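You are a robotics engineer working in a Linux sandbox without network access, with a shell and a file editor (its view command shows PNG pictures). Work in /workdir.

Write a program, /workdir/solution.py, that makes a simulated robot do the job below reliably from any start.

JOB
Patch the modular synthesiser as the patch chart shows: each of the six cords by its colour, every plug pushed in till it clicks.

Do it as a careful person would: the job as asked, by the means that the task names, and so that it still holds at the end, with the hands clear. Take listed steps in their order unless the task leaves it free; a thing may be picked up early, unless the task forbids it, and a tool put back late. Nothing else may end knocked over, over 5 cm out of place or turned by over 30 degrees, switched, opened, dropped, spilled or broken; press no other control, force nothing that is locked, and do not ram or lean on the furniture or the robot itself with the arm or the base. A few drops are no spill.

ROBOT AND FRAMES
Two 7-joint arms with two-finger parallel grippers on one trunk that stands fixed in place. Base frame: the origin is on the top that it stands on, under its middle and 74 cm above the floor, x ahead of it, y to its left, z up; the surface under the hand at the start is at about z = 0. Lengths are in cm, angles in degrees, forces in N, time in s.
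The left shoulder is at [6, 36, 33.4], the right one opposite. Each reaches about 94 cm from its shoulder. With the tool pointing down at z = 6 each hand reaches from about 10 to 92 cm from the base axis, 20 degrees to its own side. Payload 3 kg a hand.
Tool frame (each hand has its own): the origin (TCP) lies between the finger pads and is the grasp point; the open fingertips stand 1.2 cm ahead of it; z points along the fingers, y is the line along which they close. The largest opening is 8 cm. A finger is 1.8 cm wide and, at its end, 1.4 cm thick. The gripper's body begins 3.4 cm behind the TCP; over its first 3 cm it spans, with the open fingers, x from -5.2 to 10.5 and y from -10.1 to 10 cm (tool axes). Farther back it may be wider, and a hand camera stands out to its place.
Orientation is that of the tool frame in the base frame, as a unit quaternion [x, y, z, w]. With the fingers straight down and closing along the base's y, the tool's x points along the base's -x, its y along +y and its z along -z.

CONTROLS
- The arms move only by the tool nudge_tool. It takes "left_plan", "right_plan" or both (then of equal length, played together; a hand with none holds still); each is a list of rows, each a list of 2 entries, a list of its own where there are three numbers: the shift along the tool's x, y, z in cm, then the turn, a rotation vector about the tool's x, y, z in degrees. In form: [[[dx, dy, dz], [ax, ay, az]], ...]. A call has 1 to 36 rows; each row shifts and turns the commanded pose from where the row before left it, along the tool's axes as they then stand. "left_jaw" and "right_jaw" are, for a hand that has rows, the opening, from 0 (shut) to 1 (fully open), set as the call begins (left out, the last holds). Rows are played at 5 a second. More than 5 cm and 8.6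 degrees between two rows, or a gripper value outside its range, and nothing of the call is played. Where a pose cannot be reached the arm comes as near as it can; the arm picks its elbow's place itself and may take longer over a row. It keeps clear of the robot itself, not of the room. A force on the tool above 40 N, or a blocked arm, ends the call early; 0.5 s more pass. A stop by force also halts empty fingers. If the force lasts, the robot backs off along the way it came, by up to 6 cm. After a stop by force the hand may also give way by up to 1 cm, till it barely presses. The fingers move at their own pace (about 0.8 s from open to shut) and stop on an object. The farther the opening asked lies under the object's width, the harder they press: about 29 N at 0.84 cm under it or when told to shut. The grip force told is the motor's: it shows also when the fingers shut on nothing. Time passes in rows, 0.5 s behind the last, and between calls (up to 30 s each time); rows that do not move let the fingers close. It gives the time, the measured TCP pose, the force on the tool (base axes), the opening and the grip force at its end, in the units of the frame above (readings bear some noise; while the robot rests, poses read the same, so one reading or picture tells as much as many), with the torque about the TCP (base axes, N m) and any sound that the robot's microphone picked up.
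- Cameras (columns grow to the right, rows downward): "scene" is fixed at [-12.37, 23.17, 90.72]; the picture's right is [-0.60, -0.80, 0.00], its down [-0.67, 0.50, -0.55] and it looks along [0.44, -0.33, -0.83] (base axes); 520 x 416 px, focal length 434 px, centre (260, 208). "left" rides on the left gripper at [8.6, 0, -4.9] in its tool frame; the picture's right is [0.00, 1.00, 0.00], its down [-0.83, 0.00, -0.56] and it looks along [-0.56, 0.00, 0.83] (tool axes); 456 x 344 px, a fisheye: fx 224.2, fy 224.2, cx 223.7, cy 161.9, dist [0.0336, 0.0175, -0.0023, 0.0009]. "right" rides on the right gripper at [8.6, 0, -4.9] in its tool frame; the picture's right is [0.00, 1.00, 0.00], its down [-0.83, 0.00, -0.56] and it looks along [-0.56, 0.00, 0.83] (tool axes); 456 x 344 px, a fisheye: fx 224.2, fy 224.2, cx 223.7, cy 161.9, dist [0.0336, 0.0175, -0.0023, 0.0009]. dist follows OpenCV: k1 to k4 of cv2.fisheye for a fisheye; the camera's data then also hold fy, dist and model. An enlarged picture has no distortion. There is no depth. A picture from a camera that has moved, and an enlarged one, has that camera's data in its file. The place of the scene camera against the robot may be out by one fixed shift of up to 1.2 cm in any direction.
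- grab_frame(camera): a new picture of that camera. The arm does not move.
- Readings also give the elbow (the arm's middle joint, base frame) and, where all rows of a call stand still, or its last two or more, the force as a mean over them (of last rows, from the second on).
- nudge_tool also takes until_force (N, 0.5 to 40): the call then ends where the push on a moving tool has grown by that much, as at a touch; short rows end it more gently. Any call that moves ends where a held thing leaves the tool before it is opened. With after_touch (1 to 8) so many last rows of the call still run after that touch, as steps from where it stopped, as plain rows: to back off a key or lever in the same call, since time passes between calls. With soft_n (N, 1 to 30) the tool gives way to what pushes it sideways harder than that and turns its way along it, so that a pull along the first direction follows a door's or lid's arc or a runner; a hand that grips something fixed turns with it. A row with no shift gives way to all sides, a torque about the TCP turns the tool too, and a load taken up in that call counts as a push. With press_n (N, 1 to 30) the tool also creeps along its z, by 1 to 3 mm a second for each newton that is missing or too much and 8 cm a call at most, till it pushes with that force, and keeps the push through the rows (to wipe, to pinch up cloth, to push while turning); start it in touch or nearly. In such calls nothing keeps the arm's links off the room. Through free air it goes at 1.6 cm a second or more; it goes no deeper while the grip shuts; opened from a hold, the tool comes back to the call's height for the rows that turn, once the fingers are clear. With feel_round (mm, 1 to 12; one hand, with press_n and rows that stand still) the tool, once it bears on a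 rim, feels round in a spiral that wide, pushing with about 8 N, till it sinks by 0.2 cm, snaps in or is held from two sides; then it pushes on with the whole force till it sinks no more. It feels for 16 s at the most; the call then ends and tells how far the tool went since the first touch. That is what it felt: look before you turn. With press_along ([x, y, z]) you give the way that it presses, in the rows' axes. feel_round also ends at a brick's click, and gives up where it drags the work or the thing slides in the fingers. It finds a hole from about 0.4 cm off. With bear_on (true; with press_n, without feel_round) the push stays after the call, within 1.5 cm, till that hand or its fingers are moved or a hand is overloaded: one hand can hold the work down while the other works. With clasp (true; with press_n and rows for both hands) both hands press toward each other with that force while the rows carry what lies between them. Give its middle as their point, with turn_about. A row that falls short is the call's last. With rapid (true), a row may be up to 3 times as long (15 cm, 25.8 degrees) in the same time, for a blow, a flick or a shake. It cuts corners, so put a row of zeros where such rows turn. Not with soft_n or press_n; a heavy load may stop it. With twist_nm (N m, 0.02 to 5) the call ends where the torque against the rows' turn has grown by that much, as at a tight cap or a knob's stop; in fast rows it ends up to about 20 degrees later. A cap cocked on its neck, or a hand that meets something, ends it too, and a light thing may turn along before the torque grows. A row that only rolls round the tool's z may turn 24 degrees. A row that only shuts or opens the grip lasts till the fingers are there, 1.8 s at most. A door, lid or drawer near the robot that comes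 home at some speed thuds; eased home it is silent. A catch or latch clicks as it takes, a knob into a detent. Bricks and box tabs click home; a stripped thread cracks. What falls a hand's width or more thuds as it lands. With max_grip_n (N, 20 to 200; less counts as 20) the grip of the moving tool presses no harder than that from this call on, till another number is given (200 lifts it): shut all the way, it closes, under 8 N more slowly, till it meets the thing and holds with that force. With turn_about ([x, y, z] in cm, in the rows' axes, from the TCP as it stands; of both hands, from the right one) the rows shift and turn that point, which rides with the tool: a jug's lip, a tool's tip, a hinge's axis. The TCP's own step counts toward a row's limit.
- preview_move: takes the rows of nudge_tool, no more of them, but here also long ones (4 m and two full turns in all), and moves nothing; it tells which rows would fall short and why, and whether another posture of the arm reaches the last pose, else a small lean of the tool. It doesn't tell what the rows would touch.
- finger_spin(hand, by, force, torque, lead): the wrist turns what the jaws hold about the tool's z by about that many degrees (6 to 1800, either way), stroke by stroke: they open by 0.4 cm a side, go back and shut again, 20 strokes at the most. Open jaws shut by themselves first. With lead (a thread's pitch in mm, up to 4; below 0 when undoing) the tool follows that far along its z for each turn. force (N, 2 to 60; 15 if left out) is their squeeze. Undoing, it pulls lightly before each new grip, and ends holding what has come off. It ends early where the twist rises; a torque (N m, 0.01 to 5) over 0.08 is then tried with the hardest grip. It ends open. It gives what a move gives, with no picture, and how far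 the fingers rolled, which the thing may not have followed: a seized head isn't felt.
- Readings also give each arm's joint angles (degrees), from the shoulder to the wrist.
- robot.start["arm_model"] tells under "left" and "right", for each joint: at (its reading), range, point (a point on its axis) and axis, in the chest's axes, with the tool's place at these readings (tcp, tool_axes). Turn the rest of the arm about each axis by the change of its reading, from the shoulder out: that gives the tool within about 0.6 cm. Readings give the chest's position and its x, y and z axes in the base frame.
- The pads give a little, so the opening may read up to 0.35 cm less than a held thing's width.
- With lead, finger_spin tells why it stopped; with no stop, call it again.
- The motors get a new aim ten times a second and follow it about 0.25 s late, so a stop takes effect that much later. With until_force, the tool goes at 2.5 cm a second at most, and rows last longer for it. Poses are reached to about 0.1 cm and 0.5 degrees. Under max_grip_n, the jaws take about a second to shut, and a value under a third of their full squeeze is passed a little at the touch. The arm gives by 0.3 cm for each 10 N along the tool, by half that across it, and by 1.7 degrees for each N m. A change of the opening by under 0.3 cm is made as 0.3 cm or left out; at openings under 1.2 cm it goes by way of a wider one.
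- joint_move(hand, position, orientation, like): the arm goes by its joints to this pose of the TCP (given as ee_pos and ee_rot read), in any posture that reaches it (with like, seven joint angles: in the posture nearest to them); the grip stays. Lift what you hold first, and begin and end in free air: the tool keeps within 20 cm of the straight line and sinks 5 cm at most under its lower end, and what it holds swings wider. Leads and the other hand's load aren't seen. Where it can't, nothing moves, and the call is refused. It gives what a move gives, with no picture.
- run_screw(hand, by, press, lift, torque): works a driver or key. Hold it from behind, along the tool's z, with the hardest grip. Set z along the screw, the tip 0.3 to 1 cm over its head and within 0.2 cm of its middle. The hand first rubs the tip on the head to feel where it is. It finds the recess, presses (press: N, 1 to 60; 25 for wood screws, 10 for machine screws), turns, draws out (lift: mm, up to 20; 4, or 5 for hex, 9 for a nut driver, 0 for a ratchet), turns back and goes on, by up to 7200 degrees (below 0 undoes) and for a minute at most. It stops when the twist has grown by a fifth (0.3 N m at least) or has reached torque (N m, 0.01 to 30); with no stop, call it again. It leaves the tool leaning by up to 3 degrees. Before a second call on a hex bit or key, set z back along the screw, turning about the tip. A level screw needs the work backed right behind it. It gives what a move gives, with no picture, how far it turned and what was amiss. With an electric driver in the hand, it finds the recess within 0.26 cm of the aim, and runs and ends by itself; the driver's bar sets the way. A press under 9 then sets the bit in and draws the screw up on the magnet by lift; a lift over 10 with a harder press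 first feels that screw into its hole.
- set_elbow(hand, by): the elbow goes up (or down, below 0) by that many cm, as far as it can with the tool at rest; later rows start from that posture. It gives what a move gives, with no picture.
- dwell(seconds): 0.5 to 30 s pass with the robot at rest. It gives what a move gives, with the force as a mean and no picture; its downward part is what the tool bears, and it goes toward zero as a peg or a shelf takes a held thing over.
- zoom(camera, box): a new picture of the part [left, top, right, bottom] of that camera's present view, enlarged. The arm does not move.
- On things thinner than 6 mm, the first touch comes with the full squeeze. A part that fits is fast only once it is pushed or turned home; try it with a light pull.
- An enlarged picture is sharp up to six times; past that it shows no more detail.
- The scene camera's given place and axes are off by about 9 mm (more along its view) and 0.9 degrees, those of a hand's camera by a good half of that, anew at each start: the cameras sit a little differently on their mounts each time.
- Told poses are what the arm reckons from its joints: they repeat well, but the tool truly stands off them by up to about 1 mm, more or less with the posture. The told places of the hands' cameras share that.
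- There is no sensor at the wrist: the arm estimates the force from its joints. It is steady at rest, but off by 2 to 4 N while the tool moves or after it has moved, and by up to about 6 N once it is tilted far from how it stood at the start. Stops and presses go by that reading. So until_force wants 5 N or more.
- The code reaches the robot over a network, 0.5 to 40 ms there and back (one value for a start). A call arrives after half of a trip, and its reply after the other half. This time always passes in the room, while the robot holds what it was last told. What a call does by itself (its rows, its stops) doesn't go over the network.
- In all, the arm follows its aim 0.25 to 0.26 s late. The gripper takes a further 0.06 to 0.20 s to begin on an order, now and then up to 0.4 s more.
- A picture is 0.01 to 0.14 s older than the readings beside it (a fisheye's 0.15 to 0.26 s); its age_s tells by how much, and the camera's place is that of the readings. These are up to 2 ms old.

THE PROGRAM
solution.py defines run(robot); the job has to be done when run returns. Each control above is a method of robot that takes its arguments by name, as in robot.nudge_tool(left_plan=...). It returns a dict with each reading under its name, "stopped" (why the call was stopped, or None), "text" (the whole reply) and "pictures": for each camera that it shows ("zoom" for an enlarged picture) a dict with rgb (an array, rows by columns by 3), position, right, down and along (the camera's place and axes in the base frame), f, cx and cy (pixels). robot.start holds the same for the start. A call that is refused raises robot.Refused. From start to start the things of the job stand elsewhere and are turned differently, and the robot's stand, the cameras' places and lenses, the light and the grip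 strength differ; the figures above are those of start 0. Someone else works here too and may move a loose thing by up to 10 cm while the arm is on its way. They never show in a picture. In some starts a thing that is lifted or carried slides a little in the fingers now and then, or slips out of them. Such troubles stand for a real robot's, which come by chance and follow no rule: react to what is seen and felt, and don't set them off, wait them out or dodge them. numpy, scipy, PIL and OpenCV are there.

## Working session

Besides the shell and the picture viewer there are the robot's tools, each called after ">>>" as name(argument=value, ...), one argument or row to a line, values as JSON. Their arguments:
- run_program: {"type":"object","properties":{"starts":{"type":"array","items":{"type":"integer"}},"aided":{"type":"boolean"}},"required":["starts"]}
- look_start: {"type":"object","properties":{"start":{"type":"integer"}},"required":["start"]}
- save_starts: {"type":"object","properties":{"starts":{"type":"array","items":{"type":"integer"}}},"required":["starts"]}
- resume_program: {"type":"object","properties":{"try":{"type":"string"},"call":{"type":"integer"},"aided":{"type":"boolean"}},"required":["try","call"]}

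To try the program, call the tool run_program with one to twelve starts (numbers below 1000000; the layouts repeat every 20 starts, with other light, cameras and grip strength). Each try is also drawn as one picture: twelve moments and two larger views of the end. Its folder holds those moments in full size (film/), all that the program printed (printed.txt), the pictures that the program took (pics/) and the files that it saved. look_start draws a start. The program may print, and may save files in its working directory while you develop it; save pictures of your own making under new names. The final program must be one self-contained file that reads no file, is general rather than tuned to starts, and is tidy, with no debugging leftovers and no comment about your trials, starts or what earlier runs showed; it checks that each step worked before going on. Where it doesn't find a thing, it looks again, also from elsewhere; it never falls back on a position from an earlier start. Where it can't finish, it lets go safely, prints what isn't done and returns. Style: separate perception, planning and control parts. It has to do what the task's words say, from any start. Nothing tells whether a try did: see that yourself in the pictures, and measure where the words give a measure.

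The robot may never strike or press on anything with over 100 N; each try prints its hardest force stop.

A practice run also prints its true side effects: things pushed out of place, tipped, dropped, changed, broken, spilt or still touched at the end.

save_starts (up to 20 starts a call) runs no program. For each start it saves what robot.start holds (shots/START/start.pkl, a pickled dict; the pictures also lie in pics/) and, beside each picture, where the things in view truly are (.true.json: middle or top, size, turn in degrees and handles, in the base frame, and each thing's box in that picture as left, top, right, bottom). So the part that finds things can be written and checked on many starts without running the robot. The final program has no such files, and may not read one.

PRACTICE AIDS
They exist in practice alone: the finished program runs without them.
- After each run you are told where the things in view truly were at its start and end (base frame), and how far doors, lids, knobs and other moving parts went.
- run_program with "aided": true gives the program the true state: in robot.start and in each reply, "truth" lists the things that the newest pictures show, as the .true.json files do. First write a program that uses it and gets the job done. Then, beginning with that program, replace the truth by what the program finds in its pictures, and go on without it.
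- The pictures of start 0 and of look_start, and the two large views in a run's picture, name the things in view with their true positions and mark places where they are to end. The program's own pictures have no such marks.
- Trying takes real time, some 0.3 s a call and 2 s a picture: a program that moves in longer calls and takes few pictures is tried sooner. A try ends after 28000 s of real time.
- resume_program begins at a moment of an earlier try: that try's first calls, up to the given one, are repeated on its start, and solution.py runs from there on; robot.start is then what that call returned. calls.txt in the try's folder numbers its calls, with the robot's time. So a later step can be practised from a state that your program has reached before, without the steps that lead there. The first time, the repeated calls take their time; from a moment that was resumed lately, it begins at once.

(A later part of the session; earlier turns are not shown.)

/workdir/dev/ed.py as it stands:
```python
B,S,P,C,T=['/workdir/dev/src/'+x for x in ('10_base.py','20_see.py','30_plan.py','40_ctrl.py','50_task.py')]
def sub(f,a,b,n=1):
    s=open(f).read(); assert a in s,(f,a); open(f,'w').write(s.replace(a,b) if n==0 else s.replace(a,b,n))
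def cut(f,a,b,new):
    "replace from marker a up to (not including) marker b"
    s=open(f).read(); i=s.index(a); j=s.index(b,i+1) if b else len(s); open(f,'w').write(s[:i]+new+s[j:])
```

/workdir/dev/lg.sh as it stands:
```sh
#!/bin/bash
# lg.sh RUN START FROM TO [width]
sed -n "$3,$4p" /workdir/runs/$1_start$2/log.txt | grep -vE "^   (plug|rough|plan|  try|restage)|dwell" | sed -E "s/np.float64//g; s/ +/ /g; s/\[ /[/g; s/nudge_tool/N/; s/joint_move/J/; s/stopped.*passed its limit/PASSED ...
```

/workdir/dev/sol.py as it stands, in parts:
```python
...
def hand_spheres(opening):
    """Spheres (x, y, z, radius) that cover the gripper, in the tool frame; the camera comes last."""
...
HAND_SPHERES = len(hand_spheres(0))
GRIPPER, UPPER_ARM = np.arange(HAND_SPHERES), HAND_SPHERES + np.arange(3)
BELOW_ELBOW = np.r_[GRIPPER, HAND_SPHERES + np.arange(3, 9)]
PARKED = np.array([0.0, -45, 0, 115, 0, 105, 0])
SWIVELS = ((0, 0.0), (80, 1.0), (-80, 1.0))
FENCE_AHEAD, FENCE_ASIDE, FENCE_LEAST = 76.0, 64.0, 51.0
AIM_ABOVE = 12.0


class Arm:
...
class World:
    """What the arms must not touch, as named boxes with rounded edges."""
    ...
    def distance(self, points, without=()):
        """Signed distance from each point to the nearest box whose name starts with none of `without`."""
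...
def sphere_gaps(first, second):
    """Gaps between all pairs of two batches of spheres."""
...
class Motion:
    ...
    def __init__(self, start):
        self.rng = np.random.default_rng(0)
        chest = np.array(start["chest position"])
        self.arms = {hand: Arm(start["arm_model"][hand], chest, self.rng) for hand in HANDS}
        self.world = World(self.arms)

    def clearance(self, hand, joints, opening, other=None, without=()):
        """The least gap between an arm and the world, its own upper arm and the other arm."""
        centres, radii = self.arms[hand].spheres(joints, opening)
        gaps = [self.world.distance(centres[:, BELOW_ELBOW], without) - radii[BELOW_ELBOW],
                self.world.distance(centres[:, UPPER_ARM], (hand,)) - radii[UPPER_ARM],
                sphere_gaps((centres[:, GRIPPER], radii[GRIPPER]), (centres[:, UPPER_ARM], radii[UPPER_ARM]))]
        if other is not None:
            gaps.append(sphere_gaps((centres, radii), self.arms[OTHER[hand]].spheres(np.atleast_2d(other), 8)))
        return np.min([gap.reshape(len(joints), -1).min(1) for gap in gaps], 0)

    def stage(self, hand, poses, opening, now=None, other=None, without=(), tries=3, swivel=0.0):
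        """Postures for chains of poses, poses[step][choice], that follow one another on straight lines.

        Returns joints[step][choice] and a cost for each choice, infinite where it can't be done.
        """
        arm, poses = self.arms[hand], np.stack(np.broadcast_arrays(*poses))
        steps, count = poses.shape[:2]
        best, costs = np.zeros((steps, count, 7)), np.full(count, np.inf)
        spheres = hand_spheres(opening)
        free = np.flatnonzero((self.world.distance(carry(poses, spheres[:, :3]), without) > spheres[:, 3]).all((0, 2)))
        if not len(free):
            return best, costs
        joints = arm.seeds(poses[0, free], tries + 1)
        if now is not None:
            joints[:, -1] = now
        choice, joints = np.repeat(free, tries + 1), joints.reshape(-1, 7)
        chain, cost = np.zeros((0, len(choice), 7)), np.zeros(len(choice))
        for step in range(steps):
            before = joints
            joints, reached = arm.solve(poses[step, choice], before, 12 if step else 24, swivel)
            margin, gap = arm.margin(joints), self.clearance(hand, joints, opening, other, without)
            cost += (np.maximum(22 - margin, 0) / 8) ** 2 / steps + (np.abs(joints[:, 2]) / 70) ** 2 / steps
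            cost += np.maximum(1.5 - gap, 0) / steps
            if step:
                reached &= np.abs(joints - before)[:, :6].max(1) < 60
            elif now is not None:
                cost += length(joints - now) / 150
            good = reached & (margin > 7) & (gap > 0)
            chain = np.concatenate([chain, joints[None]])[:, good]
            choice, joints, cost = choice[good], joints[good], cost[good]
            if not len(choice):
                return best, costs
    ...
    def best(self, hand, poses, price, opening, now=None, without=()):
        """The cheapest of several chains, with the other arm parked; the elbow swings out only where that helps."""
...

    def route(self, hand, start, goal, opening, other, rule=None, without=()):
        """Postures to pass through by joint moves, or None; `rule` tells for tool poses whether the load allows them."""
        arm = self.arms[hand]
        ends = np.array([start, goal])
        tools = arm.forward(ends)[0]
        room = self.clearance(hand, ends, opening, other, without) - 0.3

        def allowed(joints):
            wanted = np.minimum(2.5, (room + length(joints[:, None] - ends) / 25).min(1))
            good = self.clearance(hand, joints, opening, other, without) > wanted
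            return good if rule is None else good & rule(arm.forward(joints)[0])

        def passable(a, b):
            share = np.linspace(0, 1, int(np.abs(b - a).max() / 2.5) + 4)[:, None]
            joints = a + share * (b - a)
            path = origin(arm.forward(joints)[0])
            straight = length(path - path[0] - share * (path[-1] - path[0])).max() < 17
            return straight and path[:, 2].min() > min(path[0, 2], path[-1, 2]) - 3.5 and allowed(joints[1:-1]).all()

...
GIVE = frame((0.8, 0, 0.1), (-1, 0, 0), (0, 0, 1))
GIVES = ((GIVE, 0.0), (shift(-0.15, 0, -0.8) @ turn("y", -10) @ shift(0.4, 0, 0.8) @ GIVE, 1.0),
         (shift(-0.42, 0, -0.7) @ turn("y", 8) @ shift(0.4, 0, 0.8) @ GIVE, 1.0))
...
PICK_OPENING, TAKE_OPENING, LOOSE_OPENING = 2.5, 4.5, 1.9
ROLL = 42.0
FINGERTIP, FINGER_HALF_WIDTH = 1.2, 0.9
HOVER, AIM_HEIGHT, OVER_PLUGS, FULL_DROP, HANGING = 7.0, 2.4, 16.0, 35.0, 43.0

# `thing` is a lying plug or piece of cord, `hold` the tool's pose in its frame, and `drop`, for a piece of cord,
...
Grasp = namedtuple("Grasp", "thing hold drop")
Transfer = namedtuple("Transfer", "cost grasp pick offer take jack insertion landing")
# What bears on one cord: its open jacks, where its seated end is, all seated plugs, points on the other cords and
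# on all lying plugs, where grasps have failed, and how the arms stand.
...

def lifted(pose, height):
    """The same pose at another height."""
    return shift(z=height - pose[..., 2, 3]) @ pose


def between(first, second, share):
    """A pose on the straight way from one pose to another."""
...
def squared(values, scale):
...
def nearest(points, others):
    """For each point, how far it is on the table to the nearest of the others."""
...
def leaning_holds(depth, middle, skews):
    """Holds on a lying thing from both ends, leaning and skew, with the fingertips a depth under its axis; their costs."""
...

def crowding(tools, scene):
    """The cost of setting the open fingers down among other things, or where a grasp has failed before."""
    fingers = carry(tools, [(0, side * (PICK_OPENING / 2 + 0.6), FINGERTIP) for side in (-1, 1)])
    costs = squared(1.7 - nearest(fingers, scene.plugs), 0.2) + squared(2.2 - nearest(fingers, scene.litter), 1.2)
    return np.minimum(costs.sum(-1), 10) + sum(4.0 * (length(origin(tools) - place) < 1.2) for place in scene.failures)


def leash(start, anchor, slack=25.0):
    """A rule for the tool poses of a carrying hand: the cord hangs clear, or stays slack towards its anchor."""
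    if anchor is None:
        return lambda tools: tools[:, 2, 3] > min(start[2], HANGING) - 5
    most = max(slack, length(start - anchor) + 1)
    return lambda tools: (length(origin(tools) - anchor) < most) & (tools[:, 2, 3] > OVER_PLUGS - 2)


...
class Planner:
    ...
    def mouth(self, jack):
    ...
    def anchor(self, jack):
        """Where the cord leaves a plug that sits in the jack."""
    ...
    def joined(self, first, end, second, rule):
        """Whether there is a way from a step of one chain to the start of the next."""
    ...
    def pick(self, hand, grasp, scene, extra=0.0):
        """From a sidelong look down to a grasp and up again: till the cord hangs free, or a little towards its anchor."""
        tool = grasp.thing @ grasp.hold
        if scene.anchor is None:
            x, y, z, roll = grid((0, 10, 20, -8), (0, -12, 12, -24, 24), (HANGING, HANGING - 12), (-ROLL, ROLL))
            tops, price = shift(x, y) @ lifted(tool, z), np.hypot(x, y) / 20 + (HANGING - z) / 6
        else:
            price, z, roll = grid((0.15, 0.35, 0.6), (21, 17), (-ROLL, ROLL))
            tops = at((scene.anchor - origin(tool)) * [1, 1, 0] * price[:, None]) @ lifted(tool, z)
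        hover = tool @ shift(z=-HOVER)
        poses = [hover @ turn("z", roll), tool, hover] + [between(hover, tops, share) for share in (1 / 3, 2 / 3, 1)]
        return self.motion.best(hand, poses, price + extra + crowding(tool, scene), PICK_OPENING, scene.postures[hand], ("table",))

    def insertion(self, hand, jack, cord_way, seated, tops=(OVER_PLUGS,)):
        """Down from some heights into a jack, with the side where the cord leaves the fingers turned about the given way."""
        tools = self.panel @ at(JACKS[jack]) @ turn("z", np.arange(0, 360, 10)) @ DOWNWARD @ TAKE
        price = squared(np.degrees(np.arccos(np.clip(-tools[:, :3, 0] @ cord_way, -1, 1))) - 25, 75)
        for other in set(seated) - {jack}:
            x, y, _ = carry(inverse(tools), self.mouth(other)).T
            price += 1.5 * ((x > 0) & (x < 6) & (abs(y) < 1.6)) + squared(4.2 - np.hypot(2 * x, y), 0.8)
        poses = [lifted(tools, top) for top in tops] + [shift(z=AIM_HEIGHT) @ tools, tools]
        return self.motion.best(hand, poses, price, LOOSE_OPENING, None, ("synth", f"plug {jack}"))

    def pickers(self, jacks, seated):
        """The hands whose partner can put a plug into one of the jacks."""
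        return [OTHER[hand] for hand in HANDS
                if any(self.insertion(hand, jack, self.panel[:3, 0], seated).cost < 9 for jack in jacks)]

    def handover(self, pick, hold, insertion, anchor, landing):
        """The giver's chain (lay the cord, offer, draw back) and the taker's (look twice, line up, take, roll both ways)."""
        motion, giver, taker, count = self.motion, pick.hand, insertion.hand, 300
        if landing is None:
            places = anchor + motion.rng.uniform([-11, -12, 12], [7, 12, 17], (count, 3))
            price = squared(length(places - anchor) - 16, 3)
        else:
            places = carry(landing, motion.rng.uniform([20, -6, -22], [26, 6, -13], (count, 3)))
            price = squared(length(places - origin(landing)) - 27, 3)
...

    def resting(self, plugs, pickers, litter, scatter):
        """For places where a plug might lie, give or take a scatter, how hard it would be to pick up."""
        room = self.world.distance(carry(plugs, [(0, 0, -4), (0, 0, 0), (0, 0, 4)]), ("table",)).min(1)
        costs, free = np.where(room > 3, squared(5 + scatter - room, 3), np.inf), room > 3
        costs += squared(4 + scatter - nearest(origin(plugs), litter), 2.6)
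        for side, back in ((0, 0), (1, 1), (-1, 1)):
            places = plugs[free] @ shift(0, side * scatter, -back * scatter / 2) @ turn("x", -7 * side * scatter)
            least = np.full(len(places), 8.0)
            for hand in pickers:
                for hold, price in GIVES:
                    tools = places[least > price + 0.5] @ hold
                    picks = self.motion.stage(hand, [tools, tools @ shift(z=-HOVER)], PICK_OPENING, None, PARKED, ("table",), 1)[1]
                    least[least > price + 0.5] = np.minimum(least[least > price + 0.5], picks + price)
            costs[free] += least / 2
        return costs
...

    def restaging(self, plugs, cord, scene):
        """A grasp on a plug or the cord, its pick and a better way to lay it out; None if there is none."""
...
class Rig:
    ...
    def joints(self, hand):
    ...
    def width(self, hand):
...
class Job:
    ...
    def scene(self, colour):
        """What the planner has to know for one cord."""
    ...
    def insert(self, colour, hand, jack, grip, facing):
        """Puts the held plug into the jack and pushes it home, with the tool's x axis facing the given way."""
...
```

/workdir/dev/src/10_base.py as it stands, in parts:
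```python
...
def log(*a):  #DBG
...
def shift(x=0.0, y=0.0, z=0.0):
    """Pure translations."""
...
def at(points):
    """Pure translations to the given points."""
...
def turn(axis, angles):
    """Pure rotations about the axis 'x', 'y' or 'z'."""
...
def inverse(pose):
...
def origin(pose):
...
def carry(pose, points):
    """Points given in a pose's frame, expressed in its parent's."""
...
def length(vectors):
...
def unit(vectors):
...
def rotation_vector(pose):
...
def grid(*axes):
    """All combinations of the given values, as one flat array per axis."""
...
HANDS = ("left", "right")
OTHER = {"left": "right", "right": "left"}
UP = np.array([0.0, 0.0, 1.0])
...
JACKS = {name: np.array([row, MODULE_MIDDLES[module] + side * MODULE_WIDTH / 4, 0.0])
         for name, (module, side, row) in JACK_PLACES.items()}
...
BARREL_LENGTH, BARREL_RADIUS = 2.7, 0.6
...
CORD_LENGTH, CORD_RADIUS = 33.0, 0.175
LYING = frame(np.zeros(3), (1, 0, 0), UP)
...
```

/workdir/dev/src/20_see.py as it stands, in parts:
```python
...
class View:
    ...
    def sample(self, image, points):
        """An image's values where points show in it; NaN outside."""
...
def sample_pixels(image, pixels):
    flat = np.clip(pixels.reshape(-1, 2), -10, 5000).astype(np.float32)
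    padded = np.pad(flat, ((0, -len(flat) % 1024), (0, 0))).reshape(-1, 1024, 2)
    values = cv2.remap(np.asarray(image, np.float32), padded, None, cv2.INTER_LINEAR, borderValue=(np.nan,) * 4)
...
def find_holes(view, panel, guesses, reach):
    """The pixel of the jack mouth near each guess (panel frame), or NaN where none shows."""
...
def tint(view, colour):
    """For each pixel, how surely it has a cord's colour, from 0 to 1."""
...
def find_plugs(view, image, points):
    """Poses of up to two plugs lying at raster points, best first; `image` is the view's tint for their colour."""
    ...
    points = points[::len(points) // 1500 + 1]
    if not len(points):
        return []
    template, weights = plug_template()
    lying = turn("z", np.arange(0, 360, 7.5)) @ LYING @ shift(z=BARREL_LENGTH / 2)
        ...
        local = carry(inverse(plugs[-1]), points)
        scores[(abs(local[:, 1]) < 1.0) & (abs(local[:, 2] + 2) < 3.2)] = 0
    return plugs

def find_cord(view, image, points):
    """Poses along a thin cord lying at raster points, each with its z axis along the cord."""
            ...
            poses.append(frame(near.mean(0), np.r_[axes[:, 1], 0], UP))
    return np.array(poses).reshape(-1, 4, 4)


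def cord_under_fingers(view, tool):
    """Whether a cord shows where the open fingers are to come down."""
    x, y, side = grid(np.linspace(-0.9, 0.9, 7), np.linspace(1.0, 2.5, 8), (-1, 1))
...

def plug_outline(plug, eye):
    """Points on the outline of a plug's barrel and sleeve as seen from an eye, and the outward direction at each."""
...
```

```bash
cd /workdir/dev; cp -r src src_023; grep -h -A9 "w 0\.[4-7][0-9]* " ../runs/023_*/log.txt | grep -E "^  push|RESULT" | sed -E 's/ +/ /g' | head -20
cat > /tmp/e1.py <<'E'
import sys; sys.path.insert(0,'/workdir/dev')
from ed import *
# ---------------- perception
cut(S,'def cord_under_fingers','def cord_under_fingers'[:0]+'    """Whether a cord shows where','''def find_marks(view, image, points, width):
    """The raster points that lie amid a patch of the colour of at least that width."""
    points = points[view.sample(image, points) > 0.55]
    ring = carry(turn("z", np.arange(0, 360, 45)), (width / 2, 0, 0))
    return at(points[(view.sample(image, points[:, None] + ring) > 0.5).all(1)])


# Poses of what shows of a cord: its plugs, straight pieces, all points on it, and the points on its thick parts.
Seen = namedtuple("Seen", "plugs pieces marks blobs")
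UNSEEN = Seen(*np.zeros((4, 0, 4, 4)))


def look_for_cord(view, colour, points):
    """What a view shows of a cord at raster points that lie as high as a plug's axis."""
    image, low = tint(view, colour), points - (BARREL_RADIUS - CORD_RADIUS) * UP
    return Seen(find_plugs(view, image, points), find_cord(view, image, low),
                find_marks(view, image, low, 0.12), find_marks(view, image, points, 0.6))


def cord_under_fingers(view, tool):
''')
sub(S,'''    if not len(points):
        return []
''','''    if not len(points):
        return at(points)
''')
sub(S,'''3.2)] = 0
    return plugs''','''3.2)] = 0
    return np.reshape(plugs, (-1, 4, 4))''')
sub(S,'return np.array(poses).reshape(-1, 4, 4)','return np.reshape(poses, (-1, 4, 4))')
sub(S,'''def plug_outline(plug, eye):''','''def inspect_jack(view, panel, jack, colour):
    """How much of the place over a jack has a plug's colour, and whether the jack's hole shows."""
    barrel = np.stack(grid((-0.3, 0.3), (-0.3, 0.3), np.linspace(0.4, 3, 7)), 1)
    cover = np.nan_to_num(view.sample(tint(view, colour), carry(panel, JACKS[jack] + barrel))).mean()
    return cover, np.isfinite(find_holes(view, panel, JACKS[jack][None], 0.25)).all()


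def plug_outline(plug, eye):''')
sub(S,'''    flat = np.clip(pixels.reshape(-1, 2), -10, 5000).astype(np.float32)
    padded = np.pad(flat, ((0, -len(flat) % 1024), (0, 0)))''','''    flat = np.clip(pixels.reshape(-1, 2), -10, 5000).astype(np.float32)
    padded = np.pad(flat, ((0, 1024 - len(flat) % 1024), (0, 0)))''')

# ---------------- motion
sub(P,'''BELOW_ELBOW = np.r_[GRIPPER, HAND_SPHERES + np.arange(3, 9)]
''','''WRIST, HOUSING = HAND_SPHERES + np.arange(6, 9), HAND_SPHERES + np.arange(9, 11)
BELOW_ELBOW = np.r_[GRIPPER, HAND_SPHERES + np.arange(3, 9)]
''')
sub(P,'AIM_ABOVE = 12.0\n','AIM_ABOVE = 12.0\nLOOP_HEIGHT = 10.5\n')
cut(P,'''        self.world = World(self.arms)
''','    def stage(','''        self.world = World(self.arms)
        self.shunned = {hand: [] for hand in HANDS}

    def gaps(self, hand, joints, opening, other=None, without=()):
        """For each posture, the arm's gaps to the world, to itself and to the other arm;
        then, less strictly kept, from the wrist to the shoulder and from the hand down to where cords may loop."""
        centres, radii = self.arms[hand].spheres(joints, opening)
        gripper, wrist, upper_arm, housing = ((centres[:, part], radii[part]) for part in (GRIPPER, WRIST, UPPER_ARM, HOUSING))
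        gaps = [self.world.distance(centres[:, BELOW_ELBOW], without) - radii[BELOW_ELBOW],
                self.world.distance(centres[:, UPPER_ARM], (hand,)) - radii[UPPER_ARM],
                sphere_gaps(gripper, upper_arm),
                np.full(len(joints), 99.0) if other is None else
                sphere_gaps((centres, radii), self.arms[OTHER[hand]].spheres(other[None], 8)) - 1.5,
                sphere_gaps(wrist, housing) + 4,
                centres[:, GRIPPER, 2] - radii[GRIPPER] - LOOP_HEIGHT]
        return np.stack([gap.reshape(len(joints), -1).min(1) for gap in gaps], 1)

    def clearance(self, hand, joints, opening, other):
        return self.gaps(hand, joints, opening, other)[:, :4].min(1)

    def fits(self, poses, opening, without=()):
        """Whether there is room for the gripper at the poses."""
        spheres = hand_spheres(opening)
        return (self.world.distance(carry(poses, spheres[:, :3]), without) > spheres[:, 3]).all(-1)

''')
sub(P,'''        spheres = hand_spheres(opening)
        free = np.flatnonzero((self.world.distance(carry(poses, spheres[:, :3]), without) > spheres[:, 3]).all((0, 2)))
''','''        free = np.flatnonzero(self.fits(poses, opening, without).all(0))
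''')
sub(P,'''            margin, gap = arm.margin(joints), self.clearance(hand, joints, opening, other, without)
''','''            gaps = self.gaps(hand, joints, opening, other, without)
            margin, gap = arm.margin(joints), gaps[:, :4].min(1)
''')
sub(P,'''            cost += np.maximum(1.5 - gap, 0) / steps
''','''            cost += np.maximum(1.5 - gap, 0) / steps + (np.maximum(3 - gaps[:, 4], 0) / 2.5) ** 2
            cost += sum(1.5 * (length(joints - posture) < 30) for posture in self.shunned[hand])
''')
sub(P,'''        room = self.clearance(hand, ends, opening, other, without) - 0.3

        def allowed(joints):
            wanted = np.minimum(2.5, (room + length(joints[:, None] - ends) / 25).min(1))
            good = self.clearance(hand, joints, opening, other, without) > wanted
''','''        room = self.gaps(hand, ends, opening, other) - 0.3

        def allowed(joints):
            wanted = np.minimum(2.5, (room + length(joints[:, None] - ends)[..., None] / 25).min(1))
            good = (self.gaps(hand, joints, opening, other) > wanted).all(1)
''')
sub(P,'def route(self, hand, start, goal, opening, other, rule=None, without=()):','def route(self, hand, start, goal, opening, other, rule=None):')

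# ---------------- planner
sub(P,'''HOVER, AIM_HEIGHT, OVER_PLUGS, FULL_DROP, HANGING = 7.0, 2.4, 16.0, 35.0, 43.0
''','''HOVER, AIM_HEIGHT, OVER_PLUGS, OUT_OF_LOOPS, FULL_DROP, HANGING = 7.0, 2.4, 16.0, 26.0, 35.0, 43.0
# Costs up to which a step is easy, and up to which it is still worth a try.
EASY, UTMOST = 4.0, 12.0
''')
cut(P,'# What bears on one cord','\n\ndef lifted','''# What bears on one cord: what is seen of it, its open jacks and where its seated end is; all seated plugs;
# points on the other cords, on those of them that are plugged in and on all lying plugs; where it has gone wrong
# with this cord; and how the arms stand.
Scene = namedtuple("Scene", "seen jacks anchor seated litter loops blobs failures postures")
''')
cut(P,'def crowding','def leash(','''def crowding(tools, on_cord, scene):
    """The cost of setting the open hand down among other things, or where a grasp has failed before."""
    fingers = carry(tools, [(0, side * (PICK_OPENING / 2 + 0.6), FINGERTIP) for side in (-1, 1)])
    body = carry(tools, [(0, y, -4) for y in range(-8, 9, 4)] + [(8, 0, -4)])
    costs = (squared(1.25 - nearest(fingers, scene.blobs), 0.15) + squared(2.2 - nearest(fingers, scene.litter), 1.4)).sum(-1)
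    costs += on_cord * squared(1.35 - nearest(fingers, origin(scene.seen.marks)), 0.25).sum(-1)
    costs += squared(5 - nearest(body, scene.loops).min(-1), 3.5)
    return np.minimum(costs, 10) + sum(4.0 * (length(origin(tools) - place) < 1.2) for place in scene.failures)


''')
sub(P,'''"""From a sidelong look down to a grasp and up again: till the cord hangs free, or a little towards its anchor."""''',
 '''"""Down by way of a sidelong look to a grasp and up again, till the cord hangs free or else towards its anchor."""''')
sub(P,'''            price, z, roll = grid((0.15, 0.35, 0.6), (21, 17), (-ROLL, ROLL))
            tops = at((scene.anchor - origin(tool)) * [1, 1, 0] * price[:, None]) @ lifted(tool, z)
        hover = tool @ shift(z=-HOVER)
        poses = [hover @ turn("z", roll), tool, hover] + [between(hover, tops, share) for share in (1 / 3, 2 / 3, 1)]
        return self.motion.best(hand, poses, price + extra + crowding(tool, scene), PICK_OPENING, scene.postures[hand], ("table",))
''','''            share, z, roll = grid((0.2, 0.4, 0.6), (24, 18), (-ROLL, ROLL))
            tops, price = at((scene.anchor - origin(tool)) * [1, 1, 0] * share[:, None]) @ lifted(tool, z), share + (24 - z) / 8
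        hover = tool @ shift(z=-HOVER)
        look = hover @ turn("z", roll)
        poses = [lifted(look, OVER_PLUGS), look, tool, hover] + [between(hover, tops, share) for share in (1 / 3, 2 / 3, 1)]
        price = price + extra + crowding(tool, bool(grasp.drop), scene)
        return self.motion.best(hand, poses, price, PICK_OPENING, scene.postures[hand], ("table",))
''')
sub(P,'''    def insertion(self, hand, jack, cord_way, seated, tops=(OVER_PLUGS,)):
        """Down from some heights into a jack, with''','''    def insertion(self, hand, jack, cord_way, seated):
        """Down into a jack, with''')
sub(P,'poses = [lifted(tools, top) for top in tops] + [shift(z=AIM_HEIGHT) @ tools, tools]','poses = [lifted(tools, OVER_PLUGS), shift(z=AIM_HEIGHT) @ tools, tools]')
cut(P,'    def pickers(','    def handover(','''    def pickers(self, jacks, seated, limit):
        """The hands whose partner can put a plug into one of the jacks, within a limit of cost if either can."""
        costs = {OTHER[hand]: min(self.insertion(hand, jack, self.panel[:3, 0], seated).cost for jack in jacks) for hand in HANDS}
        return [hand for hand, cost in costs.items() if cost < max(limit, min(costs.values()) + 1)]

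''')
cut(P,'    def resting(','    def restaging(','''    def resting(self, plugs, pickers, scene, scatter):
        """For places where a plug might lie, give or take a scatter, how hard it would be to pick up."""
        room = self.world.distance(carry(plugs, [(0, 0, -4), (0, 0, 0), (0, 0, 4)]), ("table",)).min(1)
        costs, free = np.where(room > 3, squared(5 + scatter - room, 3), np.inf), room > 3
        costs += squared(4 + scatter - nearest(origin(plugs), scene.litter), 2.6)
        costs += squared(11 - nearest(origin(plugs), scene.loops), 5)
        costs += sum(2.0 * (length(origin(plugs) - place) < 5) for place in scene.failures)
        for side, back in ((0, 0), (1.2, 0.8), (-1.2, 0.8), (0, 1.8)):
            places = plugs[free] @ shift(0, side * scatter, -back * scatter) @ turn("x", -8 * side * scatter)
            least = np.full(len(places), 8.0)
            for hand in pickers:
                for hold, price in GIVES:
                    tools = places[least > price + 0.5] @ hold
                    picks = self.motion.stage(hand, [tools, tools @ shift(z=-HOVER)], PICK_OPENING, None, PARKED, ("table",), 1)[1]
                    least[least > price + 0.5] = np.minimum(least[least > price + 0.5], picks + price)
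            costs[free] += least * 0.4
        return costs

    def landings(self, scene, limit):
        """Triples of cost, first jack and a place where the cord's other plug may wait; the best first."""
        options = []
        for first, second in (scene.jacks, scene.jacks[::-1]):
            angle, reach = grid(np.arange(0, 360, 10), (18.0, 21.0, 24.0, 27.0))
            plugs = at(self.mouth(first) * [1, 1, 0]) @ turn("z", angle) @ shift(reach, 0, BARREL_RADIUS) @ LYING
            costs = self.resting(plugs, self.pickers([second], scene.seated, limit), scene, 3) + squared(reach - 24, 3)
            options += [(cost, first, plug) for cost, plug in zip(costs, plugs) if cost < 18]
        return sorted(options, key=lambda option: option[0])

    def transfer(self, scene, limit):
        """The best way to get one of the lying plugs into one of the open jacks; None if there is none."""
        plans, landings = [], None
        grasps = [(Grasp(plug, hold, None), price) for plug in scene.seen.plugs for hold, price in GIVES]
        for giver in self.pickers(scene.jacks, scene.seated, limit) if grasps else ():
            pick, grasp = min(((self.pick(giver, grasp, scene, price), grasp) for grasp, price in grasps),
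                              key=lambda pair: pair[0].cost)
            log('   plan', giver, 'pick', round(pick.cost, 1), 'crowd', crowding(grasp.thing @ GIVE, 0, scene).round(1), 'lean', rotation_vector(inverse(GIVE) @ grasp.hold)[1].round(), 'limit', limit)  #DBG
            if pick.cost > limit:
                continue
            if landings is None:
                landings = self.landings(scene, limit) if scene.anchor is None else [(0, scene.jacks[0], None)] * 3
            tried = 0
            for cost, jack, landing in landings:
                if tried == 8 or any(plan.cost < cost + pick.cost + 4 for plan in plans):
                    break
                cord_way = self.panel[:3, 0] if landing is None else landing[:3, 2]
                insertion = self.insertion(OTHER[giver], jack, cord_way, scene.seated)
                if np.isfinite(insertion.cost):
                    offer, take = self.handover(pick, grasp.hold, insertion, scene.anchor, landing)
                    log('     try', jack, 'landing', round(cost, 1), '' if landing is None else origin(landing)[:2], 'insertion', round(insertion.cost, 1), 'handover', round(offer.cost, 1), origin(take.poses[3]), take.poses[3][:3, 2])  #DBG
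                    tried, cost = tried + 1, cost + pick.cost + insertion.cost + offer.cost
                    plans.append(Transfer(cost, grasp, pick, offer, take, jack, insertion, landing))
        return min((plan for plan in plans if np.isfinite(plan.cost)), key=lambda plan: plan.cost, default=None)

    def staging(self, hand, grasp, now, scene, limit):
        """A chain that lays a held cord out so that its plug is easy to take."""
        rng, count = self.motion.rng, 700
        if scene.anchor is None:
            x, y, way = rng.uniform([8, -70, 0], [52, 70, 360], (count, 3)).T
            plugs = shift(x, y, BARREL_RADIUS) @ turn("z", way) @ LYING
            cord = carry(plugs, np.linspace((0, 0, -4), (0, 0, -24), 9))
            room = self.world.distance(cord, ("table",)).min(1)
            price = squared(6 - room, 4) + squared(3 - nearest(cord, scene.litter).min(1), 2.5)
            plugs, price = plugs[room > 1], price[room > 1]
        else:
            angle, reach, way = rng.uniform([0, 14, -50], [360, 26, 50], (count // 2, 3)).T
            plugs = at(scene.anchor * [1, 1, 0]) @ turn("z", angle) @ shift(reach, 0, BARREL_RADIUS) @ turn("z", way) @ LYING
            price = squared(abs(way), 50)
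        price = price + self.resting(plugs, self.pickers(scene.jacks, scene.seated, limit), scene, 3 if grasp.drop else 1)
        plugs, price = plugs[np.argsort(price)[:120]], np.sort(price)[:120]
        if grasp.drop:
            # The two ends hang from either side of the fingers; laid down crosswise, they come to lie apart.
            plugs, price = np.repeat(plugs, 2, 0), np.repeat(price, 2)
            hold = turn("x", np.resize((90, -90), len(plugs)) + rng.uniform(-30, 30, len(plugs))) @ shift(x=1.5) @ GIVE
            drop, over, down = grasp.drop, plugs @ hold, plugs @ shift(z=-0.8 * grasp.drop) @ hold
        else:
            drop, over, down = FULL_DROP, plugs @ shift(z=-22) @ grasp.hold, plugs @ grasp.hold
        low = shift(z=4) @ down
        poses = [lifted(down, OVER_PLUGS)]
        if scene.anchor is None:
            poses = [lifted(over, HANGING), lifted(over, drop + 1), between(lifted(over, drop + 1), low, 0.5)]
        return self.motion.best(hand, poses + [low, down], price, PICK_OPENING, now, ("table",))

''')
cut(P,'    def restaging(',None,'''    def restaging(self, scene, limit):
        """A grasp on a plug or the cord, its pick and a better way to lay it out; None if there is none."""
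        options = [(Grasp(plug, hold, None), price) for plug in scene.seen.plugs for middle in (-1.0, -2.0)
                   for hold, price in leaning_holds(BARREL_RADIUS - 0.15, middle, (0,))]
        for piece in scene.seen.pieces if scene.anchor is None else ():
            ends = origin(scene.seen.blobs) - origin(piece) if len(scene.seen.blobs) else 9 * piece[None, :3, 2]
            end = ends[length(ends).argmin()]
            midway = length(end) / 15 + 3 * (1 - abs(unit(end) @ piece[:3, 2]))
            options += [(Grasp(piece, hold, max(FULL_DROP + 1 - length(end), 20)), price + 1.5 + midway)
                        for hold, price in leaning_holds(CORD_RADIUS, 0, (0, -32, 32))]
        if not options:
            return None
        grasps, price = zip(*options)
        tools = np.array([grasp.thing @ grasp.hold for grasp in grasps])
        price = price + crowding(tools, np.array([bool(grasp.drop) for grasp in grasps]), scene)
        costs = np.concatenate([price + np.min([self.motion.stage(hand, [tools @ shift(z=-HOVER), tools], PICK_OPENING, None, PARKED,
                                                                  ("table",), 2, swivel)[1] + cost for swivel, cost in SWIVELS], 0)
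                                for hand in HANDS])
        tried = dict.fromkeys(HANDS, 0)
        for k in np.argsort(costs)[:min(40, np.isfinite(costs).sum())]:
            hand, grasp = HANDS[k // len(grasps)], grasps[k % len(grasps)]
            if tried[hand] == 4:
                continue
            pick = self.pick(hand, grasp, scene)
            if pick.cost < limit:
                tried[hand] += 1
                staging = self.staging(hand, grasp, pick.joints[-1], scene, limit)
                log('   restage', hand, 'drop', grasp.drop, origin(grasp.thing)[:2], pick.poses[2][:3, 2], 'costs', round(costs[k], 1), round(pick.cost, 1), round(staging.cost, 1), origin(staging.poses[0])[:2], origin(staging.poses[-1])[:2], limit)  #DBG
                if staging.cost < limit + 4 and self.joined(pick, -1, staging, leash(origin(pick.poses[-1]), scene.anchor)):
                    return grasp, pick, staging
        return None
''')
E
python3 /tmp/e1.py; grep -n "def cord_under_fingers" -A3 src/20_see.py
```

```text
 push True [-0.1 2.8 29.4] [ 28.49 -23.89 8.97]
 RESULT purple AMPLIFIER LEVEL left True 1232.4
 push False [-5.5 -1.1 7.9] [ 28.74 -23.83 9.51]
 RESULT purple AMPLIFIER LEVEL left False 1504.5
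 push True [ 2. 2. 17.4] [ 32.37 -17.12 9.07]
 RESULT green WOBBLE SINE left True 253.9
 push True [-0.7 2.9 26.1] [32.36 -6.96 9.35]
 RESULT yellow ENVELOPE GATE left True 869.7
 push False [ 1.8 -0.2 10.3] [32.37 4.6 9.81]
 RESULT green FILTER SWEEP right False 1951.8
 push False [2.1 4.2 8.3] [32.41 4.41 9.81]
 RESULT green FILTER SWEEP right False 2470.2
347:def cord_under_fingers(view, tool):
348-    """Whether a cord shows where the open fingers are to come down."""
349-    x, y, side = grid(np.linspace(-0.9, 0.9, 7), np.linspace(1.0, 2.5, 8), (-1, 1))
350-    points = carry(tool, np.stack([x, side * y, 0 * x + 1.1], 1))
```

```bash
cd /workdir/dev; cat show.py | head -20; python3 show.py 3 ../runs/023_start54/v195*.pkl ../runs/023_start54/v241*.pkl ../runs/023_start46/v170*.pkl; n=$(grep -n "v195_aim" ../runs/023_start54/log.txt | cut -d: -f1); ./lg.sh 023 54 $((n+5)) $((n+24)) 150
```

```text
import sys,pickle,cv2,numpy as np
sys.path.insert(0,'/workdir/dev')
from mont import mont
cols=int(sys.argv[1]); ims=[]
for f in sys.argv[2:]:
    if f.endswith('.pkl'):
        i=np.ascontiguousarray(pickle.load(open(f,'rb'))['picture']['rgb'][:,:,::-1])
        cv2.putText(i,f.split('start')[-1][:-4],(4,20),0,.7,(255,0,255),2)
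    else: i=cv2.imread(f)
    ims.append(i)
W=min(520,1600//cols); H=max(int(i.shape[0]*min(1,W/i.shape[1])) for i in ims)
mont(ims,'/workdir/tmp/a.png',cols,W,H)
 measured green right change [-0.03 -0.02 0.22] [-0.24 -8.08 0. ] 0.38 ERR [0.16 -0.01 0.22] tilt 6.2
 t=1895.8 N right p [32.33 4.49 9.42] F [0.9 2.9 2.2] w 1.13 q [62 15 -5 140 3 26 -186] ['stops so far: 6, the hardest at 51 N']
 t=1898.3 N right p [32.33 4.53 8.16] F [-0.7 -2.7 6.5] w 1.13 q [62 17 -4 139 4 25 -185] ['stops so far: 6, the hardest at 51 N']
 peck 0.77 [-0. -0.03] [-0.7 -2.7 6.5]
 t=1900.2 N right p [32.35 4.5 7.87] F [-0.5 0.1 12.4] w 1.13 q [62 18 -4 140 4 24 -186] ['stops so far: 6, the hardest at 51 N']
 t=1902.2 N right p [32.32 4.48 7.74] F [0.1 -0.8 19.9] w 1.13 q [61 18 -4 140 4 23 -185] ['stops so far: 6, the hardest at 51 N']
 t=1904.1 N right p [32.33 4.47 7.71] F [-1.4 0.1 23.9] w 1.13 q [61 18 -4 140 4 23 -186] ['stops so far: 6, the hardest at 51 N']
 t=1920.8 N right p [32.33 4.44 7.8 ] F [0.3 -1.5 9. ] w 1.1 q [56 18 1 139 2 25 -186] ['the right tool went since the first touch: [0.01, -0.04, 0.11
 push False [0.3 -1.5 9. ] [32.33 4.44 7.8 ]
 t=1922.7 N right p [32.33 4.43 7.8 ] F [0.5 0.2 6. ] w 1.1 q [56 18 1 139 2 24 -185] ['stops so far: 6, the hardest at 51 N']
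 t=1924.0 N right p [32.33 4.41 7.75] F [-0.7 2. 3.3] w 1.91 q [56 18 1 139 2 24 -185] ['stops so far: 6, the hardest at 51 N']
 t=1924.9 N right p [32.29 4.51 9.73] F [0.8 -0.6 0.6] w 1.91 q [57 15 0 140 0 25 -183] ['stops so far: 6, the hardest at 51 N']
 t=1926.2 N right p [32.35 4.5 9.78] F [3.1 -0.9 2.3] w 0.53 q [57 15 0 140 0 25 -183] ['stops so far: 6, the hardest at 51 N']
 t=1928.1 N right p [32.39 4.66 9.76] F [0. 0.6 19.6] w 0.53 q [57 15 0 140 -1 24 -182] ['stops so far: 6, the hardest at 51 N']
 t=1930.0 N right p [32.46 4.7 9.7 ] F [-0.5 1.4 24.4] w 0.53 q [57 15 0 140 -1 24 -182] ['stops so far: 6, the hardest at 51 N']
 t=1931.9 N right p [32.49 4.71 9.66] F [-0.2 0. 30.5] w 0.53 q [57 15 0 140 -1 24 -182] ['stops so far: 6, the hardest at 51 N']
 t=1948.6 N right p [32.37 4.6 9.81] F [1.8 -0.2 10.3] w 0.51 q [54 15 3 140 -4 25 -178] ['the right tool went since the first touch: [-0.1, -0.09, 0.
 push False [1.8 -0.2 10.3] [32.37 4.6 9.81]
 t=1950.5 N right p [32.34 4.54 9.82] F [0.5 3.6 1.7] w 0.51 q [53 15 4 140 -4 25 -180] ['stops so far: 6, the hardest at 51 N']
 t=1951.8 N right p [32.33 4.52 9.79] F [0.6 1.6 1.8] w 1.91 q [53 15 4 140 -4 25 -180] ['stops so far: 6, the hardest at 51 N']
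```

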